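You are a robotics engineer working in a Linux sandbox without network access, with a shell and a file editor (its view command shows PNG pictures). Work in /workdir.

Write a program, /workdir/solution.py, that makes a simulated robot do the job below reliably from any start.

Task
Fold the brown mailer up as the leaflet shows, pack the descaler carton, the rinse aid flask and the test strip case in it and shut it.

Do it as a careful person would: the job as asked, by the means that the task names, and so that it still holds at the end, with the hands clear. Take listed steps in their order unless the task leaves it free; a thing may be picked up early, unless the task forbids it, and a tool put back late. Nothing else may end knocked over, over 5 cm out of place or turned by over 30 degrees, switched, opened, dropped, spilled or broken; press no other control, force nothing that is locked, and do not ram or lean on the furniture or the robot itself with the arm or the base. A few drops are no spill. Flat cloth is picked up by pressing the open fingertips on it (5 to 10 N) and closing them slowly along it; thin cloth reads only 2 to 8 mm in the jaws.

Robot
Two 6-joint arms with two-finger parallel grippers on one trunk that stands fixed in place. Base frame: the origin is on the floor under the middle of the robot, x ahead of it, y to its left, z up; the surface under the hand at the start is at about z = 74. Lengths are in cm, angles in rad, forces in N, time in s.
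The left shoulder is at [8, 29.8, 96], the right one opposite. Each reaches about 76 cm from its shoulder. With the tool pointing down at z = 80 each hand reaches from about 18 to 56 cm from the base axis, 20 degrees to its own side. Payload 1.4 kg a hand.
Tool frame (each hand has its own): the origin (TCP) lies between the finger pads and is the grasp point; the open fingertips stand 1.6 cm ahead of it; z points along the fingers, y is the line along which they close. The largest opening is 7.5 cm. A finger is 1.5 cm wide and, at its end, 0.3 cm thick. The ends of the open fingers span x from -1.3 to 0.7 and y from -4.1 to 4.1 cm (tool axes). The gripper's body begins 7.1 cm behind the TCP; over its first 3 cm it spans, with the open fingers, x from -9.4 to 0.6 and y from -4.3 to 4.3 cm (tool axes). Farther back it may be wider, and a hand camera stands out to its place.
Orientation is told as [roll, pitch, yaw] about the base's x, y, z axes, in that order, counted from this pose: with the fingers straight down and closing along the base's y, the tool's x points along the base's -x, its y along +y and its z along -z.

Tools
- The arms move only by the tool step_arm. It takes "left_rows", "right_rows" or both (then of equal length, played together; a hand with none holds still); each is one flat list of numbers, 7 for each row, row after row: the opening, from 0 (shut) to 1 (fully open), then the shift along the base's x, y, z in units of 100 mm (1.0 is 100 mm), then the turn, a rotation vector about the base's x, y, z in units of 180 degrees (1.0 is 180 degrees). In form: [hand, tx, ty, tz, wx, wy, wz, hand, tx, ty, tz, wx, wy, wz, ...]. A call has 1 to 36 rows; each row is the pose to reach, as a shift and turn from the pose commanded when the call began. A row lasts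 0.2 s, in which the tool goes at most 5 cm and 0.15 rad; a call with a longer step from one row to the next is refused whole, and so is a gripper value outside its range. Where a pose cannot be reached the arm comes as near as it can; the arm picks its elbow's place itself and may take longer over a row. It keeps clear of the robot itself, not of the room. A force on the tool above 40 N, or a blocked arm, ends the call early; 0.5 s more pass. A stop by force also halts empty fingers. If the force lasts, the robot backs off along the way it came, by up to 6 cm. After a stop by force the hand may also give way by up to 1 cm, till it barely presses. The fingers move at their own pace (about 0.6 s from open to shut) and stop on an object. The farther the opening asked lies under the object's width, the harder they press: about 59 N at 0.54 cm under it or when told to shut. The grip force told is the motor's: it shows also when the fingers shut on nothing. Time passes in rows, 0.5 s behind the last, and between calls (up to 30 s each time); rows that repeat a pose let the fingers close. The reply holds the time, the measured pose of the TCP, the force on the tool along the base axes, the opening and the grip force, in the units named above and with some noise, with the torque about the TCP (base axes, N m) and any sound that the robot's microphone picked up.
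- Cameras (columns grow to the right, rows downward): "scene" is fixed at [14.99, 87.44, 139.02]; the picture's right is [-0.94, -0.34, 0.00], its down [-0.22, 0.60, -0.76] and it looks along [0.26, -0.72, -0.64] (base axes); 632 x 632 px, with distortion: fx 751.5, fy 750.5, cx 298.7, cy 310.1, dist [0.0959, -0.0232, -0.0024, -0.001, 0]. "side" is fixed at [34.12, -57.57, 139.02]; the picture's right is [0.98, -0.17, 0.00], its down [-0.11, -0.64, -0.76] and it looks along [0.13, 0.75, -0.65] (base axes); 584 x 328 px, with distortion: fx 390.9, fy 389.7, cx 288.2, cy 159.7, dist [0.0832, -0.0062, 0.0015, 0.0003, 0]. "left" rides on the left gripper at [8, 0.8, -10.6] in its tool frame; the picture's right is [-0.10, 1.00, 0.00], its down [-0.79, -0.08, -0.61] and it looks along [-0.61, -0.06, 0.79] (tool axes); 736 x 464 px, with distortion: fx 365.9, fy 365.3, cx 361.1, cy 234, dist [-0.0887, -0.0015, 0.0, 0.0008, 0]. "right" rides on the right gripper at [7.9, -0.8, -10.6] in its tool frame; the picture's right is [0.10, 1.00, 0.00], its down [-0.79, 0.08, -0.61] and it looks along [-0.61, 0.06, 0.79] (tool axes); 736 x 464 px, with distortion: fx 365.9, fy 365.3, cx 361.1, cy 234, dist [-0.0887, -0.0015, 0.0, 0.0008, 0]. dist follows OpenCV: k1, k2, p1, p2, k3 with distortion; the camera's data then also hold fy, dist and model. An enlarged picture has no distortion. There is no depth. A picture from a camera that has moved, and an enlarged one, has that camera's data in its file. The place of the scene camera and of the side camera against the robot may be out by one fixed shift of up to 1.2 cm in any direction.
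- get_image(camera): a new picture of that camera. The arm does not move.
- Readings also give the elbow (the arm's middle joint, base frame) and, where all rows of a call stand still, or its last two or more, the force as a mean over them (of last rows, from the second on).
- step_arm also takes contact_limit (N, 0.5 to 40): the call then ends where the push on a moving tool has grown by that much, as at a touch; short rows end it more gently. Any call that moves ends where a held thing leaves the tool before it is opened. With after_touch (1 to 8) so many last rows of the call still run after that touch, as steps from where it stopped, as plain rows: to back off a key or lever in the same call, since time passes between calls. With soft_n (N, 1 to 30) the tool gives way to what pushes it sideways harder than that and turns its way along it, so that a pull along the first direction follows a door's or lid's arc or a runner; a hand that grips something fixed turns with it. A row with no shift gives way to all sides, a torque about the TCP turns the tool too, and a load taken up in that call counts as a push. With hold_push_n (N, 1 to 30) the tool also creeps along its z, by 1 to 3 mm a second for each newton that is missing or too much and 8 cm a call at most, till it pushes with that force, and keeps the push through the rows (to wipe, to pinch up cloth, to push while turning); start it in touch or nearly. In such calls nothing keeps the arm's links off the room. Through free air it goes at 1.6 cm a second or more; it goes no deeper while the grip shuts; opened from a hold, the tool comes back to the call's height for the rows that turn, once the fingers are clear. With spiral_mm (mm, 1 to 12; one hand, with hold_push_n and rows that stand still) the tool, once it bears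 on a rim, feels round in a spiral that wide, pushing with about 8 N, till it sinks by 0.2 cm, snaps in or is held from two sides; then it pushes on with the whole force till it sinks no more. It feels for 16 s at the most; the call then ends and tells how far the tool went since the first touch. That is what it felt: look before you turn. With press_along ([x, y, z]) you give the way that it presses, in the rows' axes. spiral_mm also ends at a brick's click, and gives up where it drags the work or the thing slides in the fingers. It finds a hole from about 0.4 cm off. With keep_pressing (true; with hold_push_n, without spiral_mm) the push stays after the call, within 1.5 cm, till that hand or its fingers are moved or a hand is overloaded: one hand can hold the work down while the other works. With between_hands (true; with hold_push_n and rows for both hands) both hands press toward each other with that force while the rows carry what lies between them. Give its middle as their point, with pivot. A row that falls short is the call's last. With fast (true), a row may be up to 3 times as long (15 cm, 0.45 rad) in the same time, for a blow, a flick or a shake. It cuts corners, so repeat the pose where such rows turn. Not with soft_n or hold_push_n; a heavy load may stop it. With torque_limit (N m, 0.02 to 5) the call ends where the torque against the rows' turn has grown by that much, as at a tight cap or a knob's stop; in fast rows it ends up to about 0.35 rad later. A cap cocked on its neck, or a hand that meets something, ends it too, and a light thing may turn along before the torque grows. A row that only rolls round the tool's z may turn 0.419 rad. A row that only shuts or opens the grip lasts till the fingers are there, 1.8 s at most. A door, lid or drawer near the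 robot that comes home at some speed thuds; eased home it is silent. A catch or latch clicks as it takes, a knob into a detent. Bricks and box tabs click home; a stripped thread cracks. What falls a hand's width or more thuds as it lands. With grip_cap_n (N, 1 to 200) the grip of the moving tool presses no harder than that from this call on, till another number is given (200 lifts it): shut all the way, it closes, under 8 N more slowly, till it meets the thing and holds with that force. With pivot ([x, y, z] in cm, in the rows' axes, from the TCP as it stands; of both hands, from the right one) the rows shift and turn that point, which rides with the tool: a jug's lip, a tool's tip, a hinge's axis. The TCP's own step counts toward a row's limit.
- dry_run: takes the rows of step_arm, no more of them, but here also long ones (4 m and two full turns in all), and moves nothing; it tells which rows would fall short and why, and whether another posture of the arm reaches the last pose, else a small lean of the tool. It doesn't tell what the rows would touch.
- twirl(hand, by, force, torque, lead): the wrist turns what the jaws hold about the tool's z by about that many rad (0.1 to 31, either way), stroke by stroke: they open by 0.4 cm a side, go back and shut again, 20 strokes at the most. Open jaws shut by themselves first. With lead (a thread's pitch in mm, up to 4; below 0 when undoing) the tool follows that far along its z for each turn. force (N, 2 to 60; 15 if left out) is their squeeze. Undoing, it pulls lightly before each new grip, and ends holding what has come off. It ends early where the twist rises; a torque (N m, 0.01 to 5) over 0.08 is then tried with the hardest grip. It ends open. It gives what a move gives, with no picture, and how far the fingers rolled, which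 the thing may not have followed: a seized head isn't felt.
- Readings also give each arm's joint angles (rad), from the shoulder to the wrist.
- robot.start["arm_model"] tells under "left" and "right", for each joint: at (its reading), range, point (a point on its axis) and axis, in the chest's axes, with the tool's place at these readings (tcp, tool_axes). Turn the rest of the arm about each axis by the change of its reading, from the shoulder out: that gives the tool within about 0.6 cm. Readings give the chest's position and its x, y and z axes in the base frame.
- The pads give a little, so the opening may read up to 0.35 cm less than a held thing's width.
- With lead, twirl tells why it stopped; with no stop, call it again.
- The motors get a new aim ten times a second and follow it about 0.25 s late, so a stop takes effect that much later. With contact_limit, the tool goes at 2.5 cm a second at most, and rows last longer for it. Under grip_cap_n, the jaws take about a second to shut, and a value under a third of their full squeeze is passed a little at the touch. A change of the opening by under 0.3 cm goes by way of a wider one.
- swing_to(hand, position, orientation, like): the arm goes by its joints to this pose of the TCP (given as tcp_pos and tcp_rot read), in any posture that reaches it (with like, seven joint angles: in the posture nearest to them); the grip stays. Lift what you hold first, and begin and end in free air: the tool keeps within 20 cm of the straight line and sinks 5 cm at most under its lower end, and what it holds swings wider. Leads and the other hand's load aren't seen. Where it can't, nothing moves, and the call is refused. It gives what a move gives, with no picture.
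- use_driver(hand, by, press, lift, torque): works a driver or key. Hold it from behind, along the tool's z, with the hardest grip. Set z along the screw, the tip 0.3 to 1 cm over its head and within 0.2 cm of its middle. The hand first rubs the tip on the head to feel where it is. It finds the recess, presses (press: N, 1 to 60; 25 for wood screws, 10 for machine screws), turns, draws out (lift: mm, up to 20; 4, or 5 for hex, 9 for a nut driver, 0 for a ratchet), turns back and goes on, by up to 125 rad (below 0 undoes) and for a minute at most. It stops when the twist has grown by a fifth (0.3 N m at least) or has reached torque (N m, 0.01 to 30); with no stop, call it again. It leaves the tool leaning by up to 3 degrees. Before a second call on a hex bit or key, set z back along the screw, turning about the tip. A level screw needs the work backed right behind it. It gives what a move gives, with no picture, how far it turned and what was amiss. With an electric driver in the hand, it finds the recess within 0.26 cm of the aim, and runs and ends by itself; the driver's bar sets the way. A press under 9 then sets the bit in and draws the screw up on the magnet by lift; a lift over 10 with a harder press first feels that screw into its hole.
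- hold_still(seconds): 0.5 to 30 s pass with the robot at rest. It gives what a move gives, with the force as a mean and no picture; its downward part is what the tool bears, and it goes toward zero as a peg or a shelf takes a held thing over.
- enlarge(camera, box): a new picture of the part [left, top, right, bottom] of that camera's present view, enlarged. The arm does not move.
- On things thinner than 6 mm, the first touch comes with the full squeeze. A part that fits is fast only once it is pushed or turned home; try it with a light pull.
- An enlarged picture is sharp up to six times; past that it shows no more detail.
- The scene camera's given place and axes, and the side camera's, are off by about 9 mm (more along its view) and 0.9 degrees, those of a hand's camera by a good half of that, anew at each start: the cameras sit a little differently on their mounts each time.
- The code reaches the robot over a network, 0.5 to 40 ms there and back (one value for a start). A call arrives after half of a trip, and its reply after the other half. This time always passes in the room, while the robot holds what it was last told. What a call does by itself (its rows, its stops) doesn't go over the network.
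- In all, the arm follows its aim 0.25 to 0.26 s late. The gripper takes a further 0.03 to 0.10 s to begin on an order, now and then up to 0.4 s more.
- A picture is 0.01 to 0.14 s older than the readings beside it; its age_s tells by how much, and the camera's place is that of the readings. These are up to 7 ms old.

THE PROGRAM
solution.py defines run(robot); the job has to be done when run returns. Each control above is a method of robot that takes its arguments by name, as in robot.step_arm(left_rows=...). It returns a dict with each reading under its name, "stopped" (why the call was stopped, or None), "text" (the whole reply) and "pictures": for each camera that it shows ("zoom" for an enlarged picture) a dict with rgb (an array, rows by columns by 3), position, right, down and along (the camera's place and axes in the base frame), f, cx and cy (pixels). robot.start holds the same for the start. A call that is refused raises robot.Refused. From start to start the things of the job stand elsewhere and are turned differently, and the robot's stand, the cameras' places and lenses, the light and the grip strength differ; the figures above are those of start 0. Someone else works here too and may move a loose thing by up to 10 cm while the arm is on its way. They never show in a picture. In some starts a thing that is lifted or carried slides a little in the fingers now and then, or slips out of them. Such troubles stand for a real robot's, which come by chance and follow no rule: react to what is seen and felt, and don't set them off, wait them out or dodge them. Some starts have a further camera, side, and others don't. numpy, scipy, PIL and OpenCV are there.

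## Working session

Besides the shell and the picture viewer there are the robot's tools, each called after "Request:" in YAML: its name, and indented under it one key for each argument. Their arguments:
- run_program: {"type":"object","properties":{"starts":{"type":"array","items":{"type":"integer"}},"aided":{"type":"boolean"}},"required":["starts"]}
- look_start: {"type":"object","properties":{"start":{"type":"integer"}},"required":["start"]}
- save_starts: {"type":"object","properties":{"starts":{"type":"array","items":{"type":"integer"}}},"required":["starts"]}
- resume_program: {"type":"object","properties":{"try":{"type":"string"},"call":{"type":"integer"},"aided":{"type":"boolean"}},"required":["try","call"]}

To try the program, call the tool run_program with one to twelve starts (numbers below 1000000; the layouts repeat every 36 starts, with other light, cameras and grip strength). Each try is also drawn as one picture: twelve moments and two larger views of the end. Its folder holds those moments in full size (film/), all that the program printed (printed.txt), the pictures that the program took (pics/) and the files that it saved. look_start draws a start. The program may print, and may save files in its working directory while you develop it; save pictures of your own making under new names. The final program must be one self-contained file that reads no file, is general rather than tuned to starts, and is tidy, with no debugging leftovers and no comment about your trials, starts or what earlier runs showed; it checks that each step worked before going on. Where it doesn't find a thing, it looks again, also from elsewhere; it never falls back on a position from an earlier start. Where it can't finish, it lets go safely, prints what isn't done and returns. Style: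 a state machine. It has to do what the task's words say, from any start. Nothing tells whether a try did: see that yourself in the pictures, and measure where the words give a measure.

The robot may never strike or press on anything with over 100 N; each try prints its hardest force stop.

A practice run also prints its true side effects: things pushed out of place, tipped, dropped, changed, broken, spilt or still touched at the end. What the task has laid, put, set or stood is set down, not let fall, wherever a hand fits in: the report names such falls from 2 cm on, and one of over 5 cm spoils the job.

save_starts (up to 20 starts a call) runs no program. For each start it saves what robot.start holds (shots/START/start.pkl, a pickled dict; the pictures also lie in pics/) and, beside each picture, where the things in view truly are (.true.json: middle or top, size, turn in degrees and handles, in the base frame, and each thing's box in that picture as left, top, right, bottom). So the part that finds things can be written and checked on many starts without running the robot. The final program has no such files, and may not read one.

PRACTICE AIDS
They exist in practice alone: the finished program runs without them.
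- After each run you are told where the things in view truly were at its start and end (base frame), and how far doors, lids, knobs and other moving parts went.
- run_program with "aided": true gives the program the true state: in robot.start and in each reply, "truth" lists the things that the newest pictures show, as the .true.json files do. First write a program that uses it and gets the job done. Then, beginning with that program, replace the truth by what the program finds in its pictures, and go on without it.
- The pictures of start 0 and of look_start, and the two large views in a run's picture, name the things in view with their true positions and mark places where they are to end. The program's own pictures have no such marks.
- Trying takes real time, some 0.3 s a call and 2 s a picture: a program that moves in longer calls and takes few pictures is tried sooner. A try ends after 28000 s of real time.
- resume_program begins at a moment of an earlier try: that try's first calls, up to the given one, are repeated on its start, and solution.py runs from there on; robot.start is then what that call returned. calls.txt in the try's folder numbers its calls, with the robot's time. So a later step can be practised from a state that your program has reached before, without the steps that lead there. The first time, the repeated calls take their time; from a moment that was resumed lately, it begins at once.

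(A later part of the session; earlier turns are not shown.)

```bash
cd /workdir; cat src/c_eye.py
```

```text
# -------------------------------------------------------------------- vision

# Colours as log(R/B) and log(R/G), relative to neutral grey.
CARD_COLOUR = vec(0.43, 0.17)
FINGER_PARTS = (
    np.array([(0.7, 0, 1.6), (-0.5, 0, 1.6), (0.7, 0.3, 1.6), (-1.7, 0, 0.2), (0.7, 0.7, -1.2), (-2.7, 0, -1.2)]),
    np.array([(0.7, 0, -1.2), (0.7, 0.7, -1.2), (-2.7, 0, -1.2), (-4.5, 0, -3.6), (0.7, 2.2, -4.5),
              (0.7, 2.6, -5.9), (0.7, 0, -6.8), (-6.5, 0, -5.25)]))
CARRIAGE = np.array([(x, y, z) for x in (0.8, -4) for y in (-6.3, 6.3) for z in (-5.8, -8)])


def nominal_mount(hand):
    """The place and the axes (right, down, along) of a hand's camera in the tool frame."""
    aside = turn(Z, -5.6 * SIGN[hand])
    return aside @ vec(8, 0, -10.61), aside @ np.array([(0, 1, 0), (-0.7907, 0, -0.6122), (-0.6122, 0, 0.7907)]).T


def lookup(image, pixels):
    """The image's values at pixels given as rows by columns by 2; zero outside it."""
    pixels = np.nan_to_num(pixels, nan=-99).astype(np.float32)
    return cv2.remap(image, pixels[..., 0], pixels[..., 1], cv2.INTER_LINEAR)


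def neutral_colour(chroma):
    """The colour cast: the chroma that is common by itself and with the card's colour added."""
    counts = np.histogram2d(*chroma[::4, ::4].reshape(-1, 2).T, bins=(120, 70), range=((-0.4, 0.8), (-0.3, 0.4)))[0]
    counts = np.sqrt(cv2.GaussianBlur(counts, (0, 0), 1.5))
    paired = counts[:77, :53] + counts[43:, 17:]
    return (np.array(np.unravel_index(paired.argmax(), paired.shape)) + 0.5) / 100 - (0.4, 0.3)


class View:
    """A picture without distortion or colour cast, and the pose of its camera."""

    def __init__(self, picture):
        rows, columns = picture['rgb'].shape[:2]
        self.place = np.asarray(picture['position'], float)
        self.axes = np.array([picture['right'], picture['down'], picture['along']], float).T
        self.f, self.centre = picture['f'], vec(picture['cx'] + 24, picture['cy'] + 24)
        lens = np.array([(self.f, 0, picture['cx']), (0, picture.get('fy', self.f), picture['cy']), (0, 0, 1)])
        plain = np.array([(self.f, 0, self.centre[0]), (0, self.f, self.centre[1]), (0, 0, 1)])
        maps = cv2.initUndistortRectifyMap(lens, np.asarray(picture.get('dist', np.zeros(5)), float), None, plain,
                                           (columns + 48, rows + 48), cv2.CV_32FC1)
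        self.inside = (maps[0] > 1) & (maps[0] < columns - 2) & (maps[1] > 1) & (maps[1] < rows - 2)
        rgb = cv2.remap(picture['rgb'].astype(np.float32), *maps, cv2.INTER_LINEAR, borderMode=cv2.BORDER_REPLICATE)
        logs = np.log(cv2.GaussianBlur(rgb, (0, 0), 0.7) + 12)
        self.light = logs.mean(2)
        chroma = logs[..., :1] - logs[..., :0:-1]
        self.chroma = chroma - neutral_colour(chroma).astype(np.float32)
        warmth = self.chroma @ (CARD_COLOUR / (CARD_COLOUR @ CARD_COLOUR)).astype(np.float32)
        tint = np.abs(self.chroma[..., 1] - 0.39 * self.chroma[..., 0])
        self.card = np.clip(warmth / 0.9, 0, 1) * np.clip(3 - tint / 0.05, 0, 1) * np.clip(6 - 3 * warmth, 0, 1)
        self.clear = self.inside.astype(np.float32)

    def pixels(self, points):
        local = (points - self.place) @ self.axes
        depth = np.where(local[..., 2:] > 1, local[..., 2:], np.nan)
        return self.centre + self.f * local[..., :2] / depth

    def pixel_rates(self, points, normals):
        """How far a pixel moves along its normal for each cm that its point moves along x, y and z."""
        local = (points - self.place) @ self.axes
        rates = np.c_[normals, -(normals * local[:, :2]).sum(1) / local[:, 2]] * self.f / local[:, 2:]
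        return rates @ self.axes.T

    def on_level(self, pixels, height):
        rays = np.c_[(pixels - self.centre) / self.f, np.ones(len(pixels))] @ self.axes.T
        return self.place + rays * (height - self.place[2]) / rays[:, 2:]

    def paint(self, canvas, corners, value=1, shrink=1):
        """Fills the picture of a convex body's corners, cut off close before the camera."""
        local = (corners - self.place) @ self.axes
        near = local[:, 2] < 2
        if near.all():
            return
        if near.any():
            cuts = [a + (b - a) * (2 - a[2]) / (b[2] - a[2]) for a in local[near] for b in local[~near]]
            local = np.vstack([local[~near], cuts])
        pixels = (self.centre + self.f * local[:, :2] / local[:, 2:] + 0.5) / shrink - 0.5
        cv2.fillConvexPoly(canvas, cv2.convexHull((pixels * 8).astype(np.int32)), value, shift=3)

    def mask_robot(self, own, poses, joints, slack):
        """Marks where the hands and arms may hide the table; `own` is the hand that bears the camera."""
        hidden = np.zeros(self.card.shape, np.uint8)
        for hand, pose in poses.items():
            parts = [(part + (0, pose.width / 2, 0)) * (1, k, 1) for part in FINGER_PARTS for k in (1, -1)]
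            for part in parts + [CARRIAGE]:
                self.paint(hidden, pose.place + part @ pose.axes.T)
            if hand != own:
                for ball in balls(hand, pose, joints[hand])[FINGERS:]:
                    self.paint(hidden, ball[:3] + (ball[3] + 0.8) * BALL_CORNERS)
        hidden = cv2.dilate(hidden, cv2.getStructuringElement(cv2.MORPH_ELLIPSE, (2 * slack + 1,) * 2))
        self.clear = (self.inside & (hidden == 0)).astype(np.float32)

    def evidence(self):
        """From +1 where the picture shows card to -1 where it surely shows none."""
        signed = 2 * self.card - 1
        return np.where(self.clear > 0, signed, np.maximum(signed, 0) * self.inside)


BALL_CORNERS = np.array([corner / norm(corner) for corner in np.array(list(product((-1, 0, 1), repeat=3))) if corner.any()])
CELL = 0.7
GRID = np.stack([*np.meshgrid(np.arange(0, 95, CELL), np.arange(-70, 70, CELL)), np.full((200, 136), TABLE)], -1)


def find_blank(views):
    """The flat blank's frame, and the share of its outline that the views bear out."""
    evidence = sum(lookup(view.evidence(), view.pixels(GRID)) for view in views)
    evidence = np.clip(evidence, -1, 1)
    best = (-np.inf, None)
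    for yaw in range(-180, 180, 4):
        shape = np.zeros((101, 101), np.uint8)
        for outline in OUTLINES:
            corners = outline @ turn(Z, yaw)[:2, :2].T / CELL + 50
            cv2.fillConvexPoly(shape, (corners * 8).astype(np.int32), 1, shift=3)
        rim = cv2.dilate(shape, np.ones((9, 9))) - shape
        score = cv2.filter2D(evidence, -1, (shape - 0.7 * rim).astype(np.float32), borderType=cv2.BORDER_CONSTANT)
        score /= shape.sum() + 0.7 * rim.sum()
        cell = np.unravel_index(score.argmax(), score.shape)
        if score[cell] > best[0]:
            best = (score[cell], Frame(*GRID[cell][:2], yaw))
    return best[1], best[0]


def edge_samples(spacing=0.5):
    """Points on the panels' cut edges, creases and slots: panel, place, outward direction, and 1 for a crease."""
    rows = []

    def add(i, outline, kind_of):
        for a, b in zip(outline, np.roll(outline, -1, axis=0)):
            count = max(1, int(norm(b - a) / spacing))
            outward = (b - a)[::-1] * (1, -1) / norm(b - a)
            for part in (np.arange(count) + 0.5) / count:
                point = a + (b - a) * part
                if kind_of(point, outward) is not None:
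                    rows.append((i, *point, *outward, kind_of(point, outward)))

    for i, name in enumerate(NAMES):
        def kind_of(point, outward):
            beyond = BORDERS[..., :2] @ (point + 0.05 * outward) + BORDERS[..., 2]
            touching = np.flatnonzero(beyond.max(1) < 0)
            notch = name == 'front' and abs(point[0]) < 1.2 and outward[1] < 0
            tab = name.endswith('inner') and abs(point[0]) > 24 and 1.5 < abs(point[1]) < 4.1
            if notch or tab or any(PARENT[j] == i for j in touching):
                return None
            return int(PARENT[i] in touching)
        add(i, OUTLINES[i], kind_of)
    for sx, sy in product((1, -1), repeat=2):
        add(0, np.array(flipped([(9.1, 1.7), (9.1, 3.95), (9.55, 3.95), (9.55, 1.7)], sx, sy)), lambda *_: 0)
    rows = np.array(rows)
    return rows[:, 0].astype(int), rows[:, 1:3], rows[:, 3:5], rows[:, 5] > 0


EDGE_PANEL, EDGE_PLACE, EDGE_OUTWARD, EDGE_IS_CREASE = edge_samples()


def silhouette(view, mailer, shrink):
    canvas = np.zeros((view.card.shape[0] // shrink, view.card.shape[1] // shrink), np.uint8)
    for i in range(len(NAMES)):
        view.paint(canvas, mailer.corners(i), shrink=shrink)
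    return canvas


class Edges:
    """The mailer's edges that a view should show: their points, pixels and outward normals."""

    def __init__(self, view, mailer):
        chosen = np.flatnonzero(~EDGE_IS_CREASE | (np.abs(mailer.angles[EDGE_PANEL]) > 28))
        panel, axes = EDGE_PANEL[chosen], mailer.axes[EDGE_PANEL[chosen]]
        points = mailer.origins[panel] + np.einsum('nij,nj->ni', axes[..., :2], EDGE_PLACE[chosen])
        outward = np.einsum('nij,nj->ni', axes[..., :2], EDGE_OUTWARD[chosen])
        sight = points - view.place
        sight /= np.linalg.norm(sight, axis=1)[:, None]
        across = np.cross(np.cross(outward, axes[..., 2]), sight)
        breadth = np.linalg.norm(across, axis=1)
        across *= (np.sign((across * outward).sum(1) + 1e-9) / (breadth + 1e-9))[:, None]
        crease = EDGE_IS_CREASE[chosen]
        points = points + across * (CARD / 2 * np.abs((across * axes[..., 2]).sum(1)))[:, None]
        pixels = view.pixels(points)
        seen = (breadth > 0.3) & (lookup(view.clear, pixels[None])[0] > 0.99)
        seen[seen] = ~mailer.hides(view.place, points[seen] - 0.35 * sight[seen])
        self.panel, self.points, self.pixels, self.crease = panel[seen], points[seen], pixels[seen], crease[seen]
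        normals = across[seen] @ view.axes[:, :2]
        self.normals = normals / np.linalg.norm(normals, axis=1)[:, None]
        self.length = np.minimum(0.5 * breadth[seen] * view.f / np.linalg.norm(self.points - view.place, axis=1), 10)
        self.free = np.zeros(len(self.panel), bool)
        if seen.any():
            beside = lookup(silhouette(view, mailer, 1), (self.pixels + 4 * self.normals)[None])[0]
            self.free = (beside == 0) | (self.panel == 0) & (np.abs(EDGE_PLACE[chosen][seen, 0]) < 9.6)

    def strength(self, view, reach):
        """How much the picture looks like each edge at the offsets -reach .. reach along its normal."""
        line = self.pixels[:, None] + self.normals[:, None] * np.arange(-reach - 2, reach + 3)[None, :, None]
        card, light, clear = (lookup(image, line) for image in (view.card, view.light, view.clear))
        fall = (card[:, :-4] + card[:, 1:-3] - card[:, 3:-1] - card[:, 4:]) / 2
        step = np.abs(light[:, 1:-3] - light[:, 3:-1]) / 0.3 * np.minimum(card[:, :-4], card[:, 4:])
        within = np.maximum(np.minimum(step, 0.5 + 0.1 * step), fall)
        return np.where(self.free[:, None], fall, within) * (np.minimum(clear[:, :-4], clear[:, 4:]) > 0.99)


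def peaks(strength, reach):
    """The offset and the height of the best peak in each row, nearer ones preferred."""
    offsets = np.arange(-reach, reach + 1)
    best = np.clip((strength * np.exp(-0.7 * (offsets / reach) ** 2)).argmax(1), 1, 2 * reach - 1)
    before, top, after = (strength[np.arange(len(best)), best + shift] for shift in (-1, 0, 1))
    return offsets[best] + np.clip((before - after) / np.minimum(before - 2 * top + after, -1e-6) / 2, -1, 1), top


def robust_step(rates, offsets, weights, width, prior, current):
    """The change of the unknowns that best explains the offsets, and its information matrix."""
    step = np.zeros(rates.shape[1])
    for scale in np.linspace(1.0, 0.45, 5) * width:
        trust = weights / (1 + ((offsets - rates @ step) / scale) ** 2) ** 2
        information = rates.T @ (rates * trust[:, None])
        step = np.linalg.solve(information + np.diag(prior), rates.T @ (trust * offsets) - prior * current)
    return step, information


def climb(score, start, steps, rounds):
    """Walks uphill along each unknown in turn, with ever smaller steps."""
    best, top = np.array(start, float), score(start)
    for size in 0.5 ** np.arange(rounds):
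        for _ in range(6):
            before = top
            for i, sign in product(np.flatnonzero(steps), (1, -1)):
                trial = best.copy()
                trial[i] += sign * size * steps[i]
                value = score(trial)
                if value > top:
                    best, top = trial, value
            if top == before:
                break
    return best, top


class Fit:
    """The mailer's pose and creases as some views show them.

    The unknowns are changes to a guess: the mailer's x, y and yaw, the angle of each
    crease, and for each camera a shift and a turn about its fingertips.  The spreads
    tell how far each of them may be out.
    """

    CREASES, CAMERAS = 3, 3 + len(NAMES)

    def __init__(self, views, guess, pose_spread, crease_spread, camera_spread):
        self.views, self.guess = views, guess
        self.spread = np.maximum(np.r_[pose_spread, crease_spread, np.tile(camera_spread, len(views))], 1e-3)
        self.cameras = [(view.place, view.axes, view.place + 14 * view.axes[:, 2]) for view in views]
        self.evidence = [cv2.resize(view.evidence(), (view.card.shape[1] // 4, view.card.shape[0] // 4),
                                    interpolation=cv2.INTER_AREA) for view in views]
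        self.change = np.zeros(len(self.spread))
        self.information = np.zeros((len(self.spread),) * 2)
        self.support, self.share = 0, 0.0

    def mailer(self, change=None):
        """The mailer with these changes; the views' cameras are moved to go with it."""
        change = self.change if change is None else change
        for view, (place, axes, pivot), own in zip(self.views, self.cameras, change[self.CAMERAS:].reshape(-1, 6)):
            swing = turn(own[3:])
            view.place, view.axes = pivot + swing @ (place - pivot) + own[:3], swing @ axes
        frame = Frame(*(self.guess.frame.origin[:2] + change[:2]), self.guess.frame.yaw + change[2])
        return Mailer(frame, self.guess.angles + change[self.CREASES:self.CAMERAS])

    def area_score(self, change):
        mailer = self.mailer(change)
        covered = sum((evidence * silhouette(view, mailer, 4)).sum() for view, evidence in zip(self.views, self.evidence))
        return float(covered) - 2 * np.log1p((change / self.spread) ** 2).sum()

    def full_score(self, change):
        score, mailer = self.area_score(change), self.mailer(change)
        for view in self.views:
            edges = Edges(view, mailer)
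            if len(edges.panel):
                score += (np.minimum(edges.strength(view, 3).max(1), 0.5) - 0.22) @ edges.length
        return score

    def align(self, unknowns, steps, rounds=4):
        sizes = np.zeros(len(self.change))
        sizes[unknowns] = steps
        self.change, score = climb(self.area_score, self.change, sizes, rounds)
        return score

    def scan(self, name, angles):
        """Tries these angles of one crease and keeps the best."""
        trials = np.tile(self.change, (len(angles), 1))
        trials[:, self.CREASES + INDEX[name]] = angles - self.guess[name]
        self.change = max(trials, key=self.full_score)

    def rates(self, number, mailer, edges):
        """How far each edge moves in one view, in pixels, with each unknown."""
        per_cm = self.views[number].pixel_rates(edges.points, edges.normals)
        moment = np.cross(edges.points, per_cm)

        def about(point):
            return (moment - np.cross(point, per_cm)) * DEG

        rates = np.zeros((len(per_cm), len(self.change)))
        rates[:, :3] = np.c_[per_cm[:, :2], about(mailer.frame.origin) @ Z]
        for i in range(1, len(NAMES)):
            _, pivot, axis, _ = PANELS[NAMES[i]]
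            turning = about(mailer.origins[i] + mailer.axes[i] @ pivot) @ (mailer.axes[i] @ axis)
            rates[:, self.CREASES + i] = turning * LINEAGE[edges.panel, i]
        first = self.CAMERAS + 6 * number
        rates[:, first:first + 6] = -np.c_[per_cm, about(self.cameras[number][2])]
        return rates

    def refine(self, reaches=(12, 9, 6, 4, 3, 3)):
        """Moves the model's edges onto the nearest edges in the pictures."""
        for reach in reaches:
            mailer, found = self.mailer(), []
            for number, view in enumerate(self.views):
                edges = Edges(view, mailer)
                if len(edges.panel):
                    found.append((self.rates(number, mailer, edges), *peaks(edges.strength(view, reach), reach), edges.free))
            if not found:
                self.support, self.share = 0, 0.0
                return
            rates, offsets, heights, free = (np.concatenate(part) for part in zip(*found))
            weights = np.clip(heights / 0.15 - 1, 0, 1) * np.where(free, 0.12, 0.04)
            step, self.information = robust_step(rates, offsets, weights, reach * 0.7, self.spread ** -2, self.change)
            self.change = self.change + step
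            met = (weights > 0) & (np.abs(offsets - rates @ step) < 2)
            self.support, self.share = int(met.sum()), met[free].sum() / max(free.sum(), 1)

    def doubt(self):
        """How far each unknown may still be out."""
        return np.sqrt(np.diag(np.linalg.inv(self.information + np.diag(self.spread ** -2))))


# In the order of packing: the size of each item's coloured body, its colour, and its white
# label as half its length and where it begins and ends across the top.
ITEMS = {
    'test strip case': (vec(7.6, 4.4, 1.6), vec(-0.63, -0.64), (3.8, -2.2, -0.6)),
    'descaler carton': (vec(8.5, 5.0, 1.8), vec(1.1, 0.49), (4.25, -2.5, -0.65)),
    'rinse aid flask': (vec(7.2, 4.5, 1.9), vec(-0.82, -0.33), (2.85, 0.1, 2.0)),
}
BLOCK = np.array(list(product((-0.5, 0.5), (-0.5, 0.5), (0, 1))))


def item_corners(name, frame, floor=0.0):
    return frame.points(BLOCK * ITEMS[name][0] + floor * Z)


def item_colour(view, name):
    """From 0 to 1, how well each pixel has the item's colour."""
    colour = ITEMS[name][1].astype(np.float32)
    depth = view.chroma @ colour / (colour @ colour)
    astray = np.abs(view.chroma @ (colour[::-1] * (1, -1)).astype(np.float32)) / (colour @ colour)
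    least = 0.6 if colour[0] > 0 else 0.35
    return np.clip((depth - least) / 0.15, 0, 1) * np.clip(2 - astray / (0.03 + 0.07 * np.abs(depth)), 0, 1) * view.inside


def patches_of(view, colour, floor):
    """Rough places of the patches of a colour that have about the size of an item."""
    patches = cv2.morphologyEx((colour > 0.5).astype(np.uint8), cv2.MORPH_CLOSE, np.ones((5, 5)))
    _, _, sizes, middles = cv2.connectedComponentsWithStats(patches)
    places = view.on_level(middles[1:], TABLE + floor + 1.4)
    areas = sizes[1:, 4] * (np.linalg.norm(places - view.place, axis=1) / view.f) ** 2
    return [place for area, place in zip(areas, places) if 4 < area < 70 and 12 < place[0] < 85
            and abs(place[1]) < 60 and (place - view.place) @ view.axes[:, 2] > 0]


def fit_item(view, name, colour, near, floor):
    """The item's frame near a rough place, how well it fits the picture, and the share of it in plain view."""
    size, _, (half, start, end) = ITEMS[name]
    label = np.array([(x, y, floor + size[2]) for x in (-half, half) for y in (start, end)])
    scale = view.f / norm(near - view.place)
    left, top = np.maximum(view.pixels(near) - 9 * scale, 0).astype(int)
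    window = np.s_[top:top + int(18 * scale), left:left + int(18 * scale)]
    lettering = cv2.getStructuringElement(cv2.MORPH_ELLIPSE, (2 * int(0.35 * scale) + 1,) * 2)
    colour = cv2.morphologyEx(colour[window].astype(np.float32), cv2.MORPH_CLOSE, lettering)
    evidence = colour - (1 - colour) * view.clear[window]

    def coloured(values):
        frame, canvas = Frame(*values), np.zeros(view.card.shape, np.uint8)
        view.paint(canvas, item_corners(name, frame, floor))
        view.paint(canvas, frame.points(label), 0)
        return canvas[window]

    def score(values):
        canvas = coloured(values)
        return cv2.mean(evidence, canvas)[0] * cv2.countNonZero(canvas)

    starts = [(*Frame(*near[:2], yaw).points(0.3 * (start + end) * Y)[:2], yaw) for yaw in range(0, 360, 15)]
    starts.sort(key=score)
    values, _ = max((climb(score, first, (0.8, 0.8, 10), 4) for first in starts[-3:]), key=lambda result: result[1])
    frame, canvas = Frame(*values), coloured(values)
    agreement = (colour * canvas).sum() / max(np.maximum(colour, canvas * view.clear[window]).sum(), 1)
    spots = frame.points(np.array(list(product(np.linspace(-0.6, 0.6, 5), (-0.6, 0, 0.6), (1,)))) * size + floor * Z)
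    return frame, agreement, lookup(view.clear, view.pixels(spots)[None]).mean()


def bare_table(view, points):
    """For each point, 1 where the view shows the grey table, -1 where it shows something else, else 0."""
    pixels = view.pixels(points)[None]
    grey = np.abs(lookup(view.chroma, pixels)[0, :, 0]) < 0.08
    return np.where(lookup(view.clear, pixels)[0] > 0.99, 2 * grey - 1, 0)


def on_table(view, place):
    ring = Frame(*place[:2], 0).points([(7 * cos(angle), 7 * sin(angle), 0) for angle in range(0, 360, 10)])
    around = bare_table(view, ring)
    return (around > 0).sum() > 0.6 * (around < 0).sum()


def find_item(view, name, floor=0.0):
    """The frame of the patch that looks most like the item, and from 0 to 1 how well it was seen."""
    colour = item_colour(view, name)
    fits = [fit_item(view, name, colour, place, floor) for place in patches_of(view, colour, floor)
            if floor or on_table(view, place)]
    return max(((frame, agreement * shown) for frame, agreement, shown in fits if agreement > 0.5),
               key=lambda each: each[1], default=(None, 0.0))
```

```bash
cd /workdir; cat src/d_cal.py; cat dev/ld.py dev/draw.py dev/mont.py; cat sim/run sim/lay.py; sim/run sim/lay.py
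```

```text
# --------------------------------------------------------------- calibration

# The outline of a finger as its hand's camera sees it, from the pad's edge over the tip to its back.
FINGER_OUTLINE = np.array([(-3.26, 0.03, -2.05), (-1.67, 0, 0.2), (-0.4, -0.01, 1.55), (0.59, 0, 1.6),
                           (0.66, 0.24, 1.59), (0.73, 0.69, -1.2), (0.74, 1.55, -3.29)])
OFFSET_SPREAD = vec(0.6, 0.6, 0.6, 2.0, 2.0, 2.0)
MOUNT_SPREAD = vec(0.4, 0.4, 0.4, 0.6, 0.6, 0.6)
CAMERA_SPREAD = vec(0.08, 0.08, 0.08, 0.25, 0.25, 0.25)


def mounted(hand, change):
    place, axes = nominal_mount(hand)
    return place + change[:3], turn(change[3:]) @ axes


def finger_samples():
    """Points on the outlines of both open fingers and the direction of the outline there."""
    points, tangents = [], []
    for k in (1, -1):
        outline = (FINGER_OUTLINE + (0, FULL_WIDTH / 2, 0)) * (1, k, 1)
        for a, b in zip(outline, outline[1:]):
            for part in (np.arange(8) + 0.5) / 8:
                points.append(a + (b - a) * part)
                tangents.append(k * (b - a))
    return np.array(points), np.array(tangents)


def fit_fingers(hand, views):
    """How the camera sits, judged by where the dark open fingers stand in its pictures; and how surely."""
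    view = views[0]
    kept = view.place, view.axes
    light = np.mean([each.light for each in views], axis=0)
    points, tangents = finger_samples()

    def outline(change, reach):
        view.place, view.axes = mounted(hand, change)
        normals = np.cross(tangents, points - view.place) @ view.axes[:, :2]
        normals /= np.linalg.norm(normals, axis=1)[:, None]
        pixels = view.pixels(points)
        line = lookup(light, pixels[:, None] + normals[:, None] * np.arange(-reach - 1, reach + 2)[None, :, None])
        return pixels, normals, line[:, 2:] - line[:, :-2]

    def rates(change, normals):
        per_cm = view.pixel_rates(points, normals)
        return -np.c_[per_cm, np.cross(points - view.place, per_cm) * DEG]

    _, normals, rise = outline(np.zeros(6), 60)
    rise = cv2.blur(cv2.dilate(np.clip(rise, -0.1, 0.2), np.ones((1, 3))), (5, 1))
    sideways = np.arange(-1.5, 1.51, 0.1)
    shifts = np.array(list(product(sideways, sideways, np.arange(-1.2, 1.21, 0.2)))) @ view.axes.T
    moves = np.clip(np.rint(shifts @ rates(np.zeros(6), normals)[:, :3].T).astype(int) + 60, 0, 120)
    change = np.r_[shifts[rise[np.arange(len(points)), moves].sum(1).argmax()], 0, 0, 0]
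    for reach in (8, 5, 4, 3, 3):
        _, normals, rise = outline(change, reach)
        offsets, heights = peaks(rise, reach)
        step, information = robust_step(rates(change, normals), offsets, 0.5 * (heights > 0.05), reach * 0.7,
                                        MOUNT_SPREAD ** -2, change)
        change = change + step
    view.place, view.axes = kept
    return change, information


def root(information, floor):
    """Weights for residuals with this information, plus noise of the given size in each."""
    covariance = np.linalg.inv(information + 1e-3 * np.eye(len(floor))) + np.diag(floor ** 2)
    return np.linalg.cholesky(np.linalg.inv(covariance)).T


class Calibration:
    """Each joint's zero error and each hand camera's true seat."""

    def __init__(self):
        self.offsets = {hand: np.zeros(6) for hand in HANDS}
        self.mounts = {hand: np.zeros(6) for hand in HANDS}
        self.sightings = []
        self.fingers = {}

    def camera(self, hand, read_joints):
        pose = pose_at(hand, read_joints + self.offsets[hand])
        place, axes = mounted(hand, self.mounts[hand])
        return pose.place + pose.axes @ place, pose.axes @ axes

    def add(self, hand, read_joints, fit):
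        """Keeps where the camera stood against the blank, as the fit found it."""
        frame, view = fit.mailer().frame, fit.views[0]
        weights = root(fit.information[Fit.CAMERAS:, Fit.CAMERAS:], CAMERA_SPREAD)
        pivot = view.place + 14 * view.axes[:, 2]
        self.sightings.append((hand, read_joints, frame.local(pivot), frame.axes.T @ view.axes, weights))

    def solve(self, frame):
        """Finds the errors that agree best with all sightings; returns the blank's frame."""
        spread = np.r_[5, 5, 10, np.tile(np.r_[OFFSET_SPREAD, MOUNT_SPREAD], 2)]

        def apply(unknowns):
            for hand, part in zip(HANDS, unknowns[3:].reshape(2, 12)):
                self.offsets[hand], self.mounts[hand] = part[:6] * DEG, part[6:]
            return Frame(*(frame.origin[:2] + unknowns[:2]), frame.yaw + unknowns[2])

        def misfit(unknowns):
            blank, parts = apply(unknowns), [unknowns / spread]
            for hand, joints, pivot, axes, weights in self.sightings:
                place, seen = self.camera(hand, joints)
                error = weights @ np.r_[place + 14 * seen[:, 2] - blank.points(pivot), turn_of(seen @ (blank.axes @ axes).T)]
                parts.append(error / (1 + error @ error / 30) ** 0.4)
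            for hand, (mount, information) in self.fingers.items():
                parts.append(root(information, vec(0.03, 0.03, 0.03, 0.1, 0.1, 0.1)) @ (self.mounts[hand] - mount))
            return np.concatenate(parts)

        return apply(least_squares(misfit, np.zeros(len(spread)), max_nfev=15).x)


"""loads the src files into one namespace"""
import glob,os,sys,pickle,json,time
import numpy as np
np.set_printoptions(precision=2,suppress=True,linewidth=170)
def src(*extra,upto='z'):
    N={'__name__':'solution'}
    for f in sorted(glob.glob('/workdir/src/*.py')):
        if os.path.basename(f)[0]<=upto: exec(compile(open(f).read(),f,'exec'),N)
    for f in extra: exec(compile(open('/workdir/dev/%s.py'%f).read(),f,'exec'),N)
    return N
def start(n): return pickle.load(open('/workdir/shots/%d/start.pkl'%n,'rb'))
def overlay(view,mailer=None,fit=None,gain=1.0):
    L=view.light; c=view.chroma; r=L+(c[...,0]+c[...,1])/3
    im=np.clip((np.exp(np.dstack([r-c[...,0],r-c[...,1],r]))-12)*gain,0,255).astype(np.uint8)
    im[~view.inside]=0; e=cv2.Canny((view.clear*255).astype(np.uint8),50,100)>0; im[e]=(255,128,0)
    if fit is not None: mailer=fit.mailer()
    if mailer is not None:
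        E=Edges(view,mailer)
        if len(E.panel):
            off,hi=peaks(E.strength(view,3),3); ok=(hi>0.15)&(abs(off)<2)
            for p,o,f in zip(E.pixels,ok,E.free): cv2.circle(im,tuple((p*16).astype(int)),18,((0,255,0) if f else (255,255,0)) if o else (0,0,255),-1,16,4)
    return im
def label(im,t): cv2.putText(im,t,(5,22),0,0.7,(0,255,255),2); return im
import cv2,numpy as np,sys
def mont(files,cols,w,out,rot=False,label=True):
    ims=[]
    for f in files:
        im=cv2.imread(f) if isinstance(f,str) else f
        if rot: im=im[::-1,::-1].copy()
        im=cv2.resize(im,(w,int(im.shape[0]*w/im.shape[1])),interpolation=cv2.INTER_AREA if w<im.shape[1] else cv2.INTER_CUBIC)
        if label and isinstance(f,str): cv2.putText(im,f.split('/')[-1][:-4],(4,16),0,0.5,(0,255,255),1)
        ims.append(im)
    rows=[]
    for r in range(0,len(ims),cols):
        g=ims[r:r+cols]; h=max(i.shape[0] for i in g)
        g=[np.pad(i,((0,h-i.shape[0]),(0,0),(0,0))) for i in g]
        g+=[np.zeros((h,w,3),np.uint8)]*(cols-len(g))
        rows.append(np.hstack(g))
    cv2.imwrite(out,np.vstack(rows))
if __name__=='__main__':
    a=sys.argv[1:]
    rot=a[0]=='-r'
    if rot:a=a[1:]
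    mont(a[3:],int(a[0]),int(a[1]),a[2],rot)
#!/bin/bash
cd /workdir; PYTHONPATH=/workdir/sim:/workdir/dev:$PYTHONPATH OMP_NUM_THREADS=1 OPENBLAS_NUM_THREADS=1 exec python3 "$@"
import json,glob,pickle,numpy as np
def layout(n):
    T={}
    for f in glob.glob('/workdir/shots/%d/pics/*.true.json'%n):
        for t in json.load(open(f))['things']: T[t['name']]=t
    return T
if __name__=='__main__':
  for n in range(36):
    T=layout(n); st=pickle.load(open('/workdir/shots/%d/start.pkl'%n,'rb'))
    f=lambda k:('(%4.0f,%4.0f,%4.0f)'%(*T[k]['centre'][:2],T[k]['yaw'])) if k in T else '       -        '
    print('%2d'%n,*[f(k) for k in ('brown mailer','descaler carton','test strip case','rinse aid flask')],np.round(st['pictures']['scene']['position']).astype(int),np.round(st['pictures']['side']['position']).astype(int) if 'side' in st['pictures'] else '')
 0 (  41,  18, 122) (  32, -15, 130) (  58, -13,-137) (  36,  49,-142) [ 15  87 139] [ 34 -58 139]
 1 (  30,  -1, -74) (  26, -24,-179) (  49, -32,  -3) (  35,  38,  48) [ 25  62 157] [ 82 -29 158]
 2 (  37,  19, -73) (  29, -22,-132) (  28,  -8,  64) (  43,  40,  20) [  3  78 139] [-27 134 180]
 3 (  36,   4, -19) (  37, -24,  20) (  50, -19,  56) (  23,  27, 118) [  6  68 133] [  9 -94 150]
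 4 (  41,  -7, -96) (  67, -27, 160) (  54, -32, 150) (  38,  28,  13) [ 37 -75 154] [  4  56 137]
 5 (  42, -16, -94) (  52, -38,  28) (  65, -38,  87) (  65,  17, -40) [ 30  91 149] [ 16 169 192]
 6 (  33,  21,-132) (  34,  -8,   7) (  52, -12,-180) (  34,  48,  -6) [ 83 -10 160] [-13 -63 220]
 7 (  36,   7, -83) (  31, -24, -39) (  52, -18,  65) (  34,  41, -22) [ 23  73 147] [  7 144 173]
 8 (  35,  -5, -48) (  20, -23,  27) (  31, -31,  55) (  40,  31,  75) [  7  99 154] [ 69  62 136]
 9 (  46,   9,-107) (  31, -25,-106) (  60, -19,-113) (  47,  37, 166) [ 27 -60 150] [ 24  97 173]
10 (  29,   7, -83) (  28, -25, 146) (  43, -18, -68) (  46,  30,-116) [ 29  77 135] [  6 -97 153]
11 (  43,   7,  98) (  33, -30, -22) (  63, -16, 179) (  30,  25, 117) [ 32 -78 133] [ 18  72 133]
12 (  45,  -2, -93) (  47, -33,  79) (  36, -32,  -9) (  39,  33,-144) [  1  68 187] [ 90 -33 161]
13 (  32,   0,-106) (  33, -30,  86) (  52, -23,  13) (  54,  23, -38) [ 30  57 149] [ 78 -64 137]
14 (  55,  -9,  56) (  40, -39,-177) (  73, -19,  13) (  55,  29, -37) [ 14 -71 141] [ -16 -126  182]
15 (  45,   9, -59) (  32, -27, -57) (  44, -25, -29) (  34,  37,-159) [   8 -101  153] [  5  75 135]
16 (  34,   2, -75) (  48, -22,  89) (  26, -20, 115) (  50,  37,-110) [ 37  82 134] [-16 136 172]
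17 (  52,   5,  60) (  43, -29, -20) (  54, -18, 168) (  38,  37, -66) [ 45  67 152] [ 40 121 204]
18 (  42,  -5, -97) (  62, -38,  60) (  68, -25, 147) (  42,  28,-128) [ 30  40 162] [ 71 -51 162]
19 (  46,  -2, -77) (  38, -34, -10) (  38, -25,-149) (  64,  25,  17) [ 70  64 164] [  -6 -118  197]
20 (  42,  -2, -83) (  43, -38,-108) (  64, -34,  97) (  63,  20, 138) [   6 -138  176] [ 25 -76 139]
21 (  37,   2, -85) (  55, -24, 103) (  46, -30,  65) (  56,  32,-153) [ 46 -75 153] [ 72  53 153]
22 (  32,  -2,-101) (  26, -36, -69) (  49, -27,-121) (  43,  23,  98) [   8 -111  156] [ 59  69 138]
23 (  43,   4,-106) (  43, -29,  89) (  34, -28,  84) (  40,  32,  17) [ -1  67 137] [  22 -108  154]
24 (  38, -11, -14) (  27, -37,-175) (  43, -34, -35) (  37,  27, -95) [  6 -71 150] [ 73  63 150]
25 (  33,   2, -92) (  34, -31, -30) (  51, -22,-117) (  39,  38, 126) [ 23 -88 182] [ 80  59 156]
26 (  34,   4, -83) (  45, -31, 161) (  56, -25, 126) (  52,  36, 130) [ 41  97 164] [-24 153 219]
27 (  40,   8, -69) (  43, -19,-176) (  61,  -8, 138) (  49,  49, 142) [ 42  84 143] [-11 131 188]
28 (  38,  10, -92) (  27, -12, -90) (  47, -11, 122) (  56,  36,-105) [ 70  58 159] [  6  61 159]
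29 (  46,  17, 161) (  41, -18, -81) (  50, -19, 114) (  37,  43, 120) [ 24 -34 163] [ -6 -95 203]
30 (  28,   9, -96) (  28, -24, -81) (  40, -15,  48) (  38,  42, 139) [ 26  75 156] [ 20 -61 155]
31 (  39,   1,-143) (  34, -25,-138) (  51, -34,  92) (  35,  28, -53) [ 12 -96 160] [ 68  91 160]
32 (  33,  16, -95) (  34, -22,-112) (  54,  -7, -50) (  26,  42,-117) [ 34  75 149] [ 68 -48 149]
33 (  35,   0,-141) (  29, -29, -41) (  53, -31, -29) (  32,  27,  15) [  2  88 221] [ 40  51 161]
34 (  46,   8,-106) (  38, -26, 139) (  52, -17, 112) (  48,  39,-174) [  8  72 135] [ 25 147 172]
35 (  28,   8, -88) (  33, -22,  76) (  51, -20,-170) (  45,  39, -64) [ 17  72 144] [-13 164 223]
```

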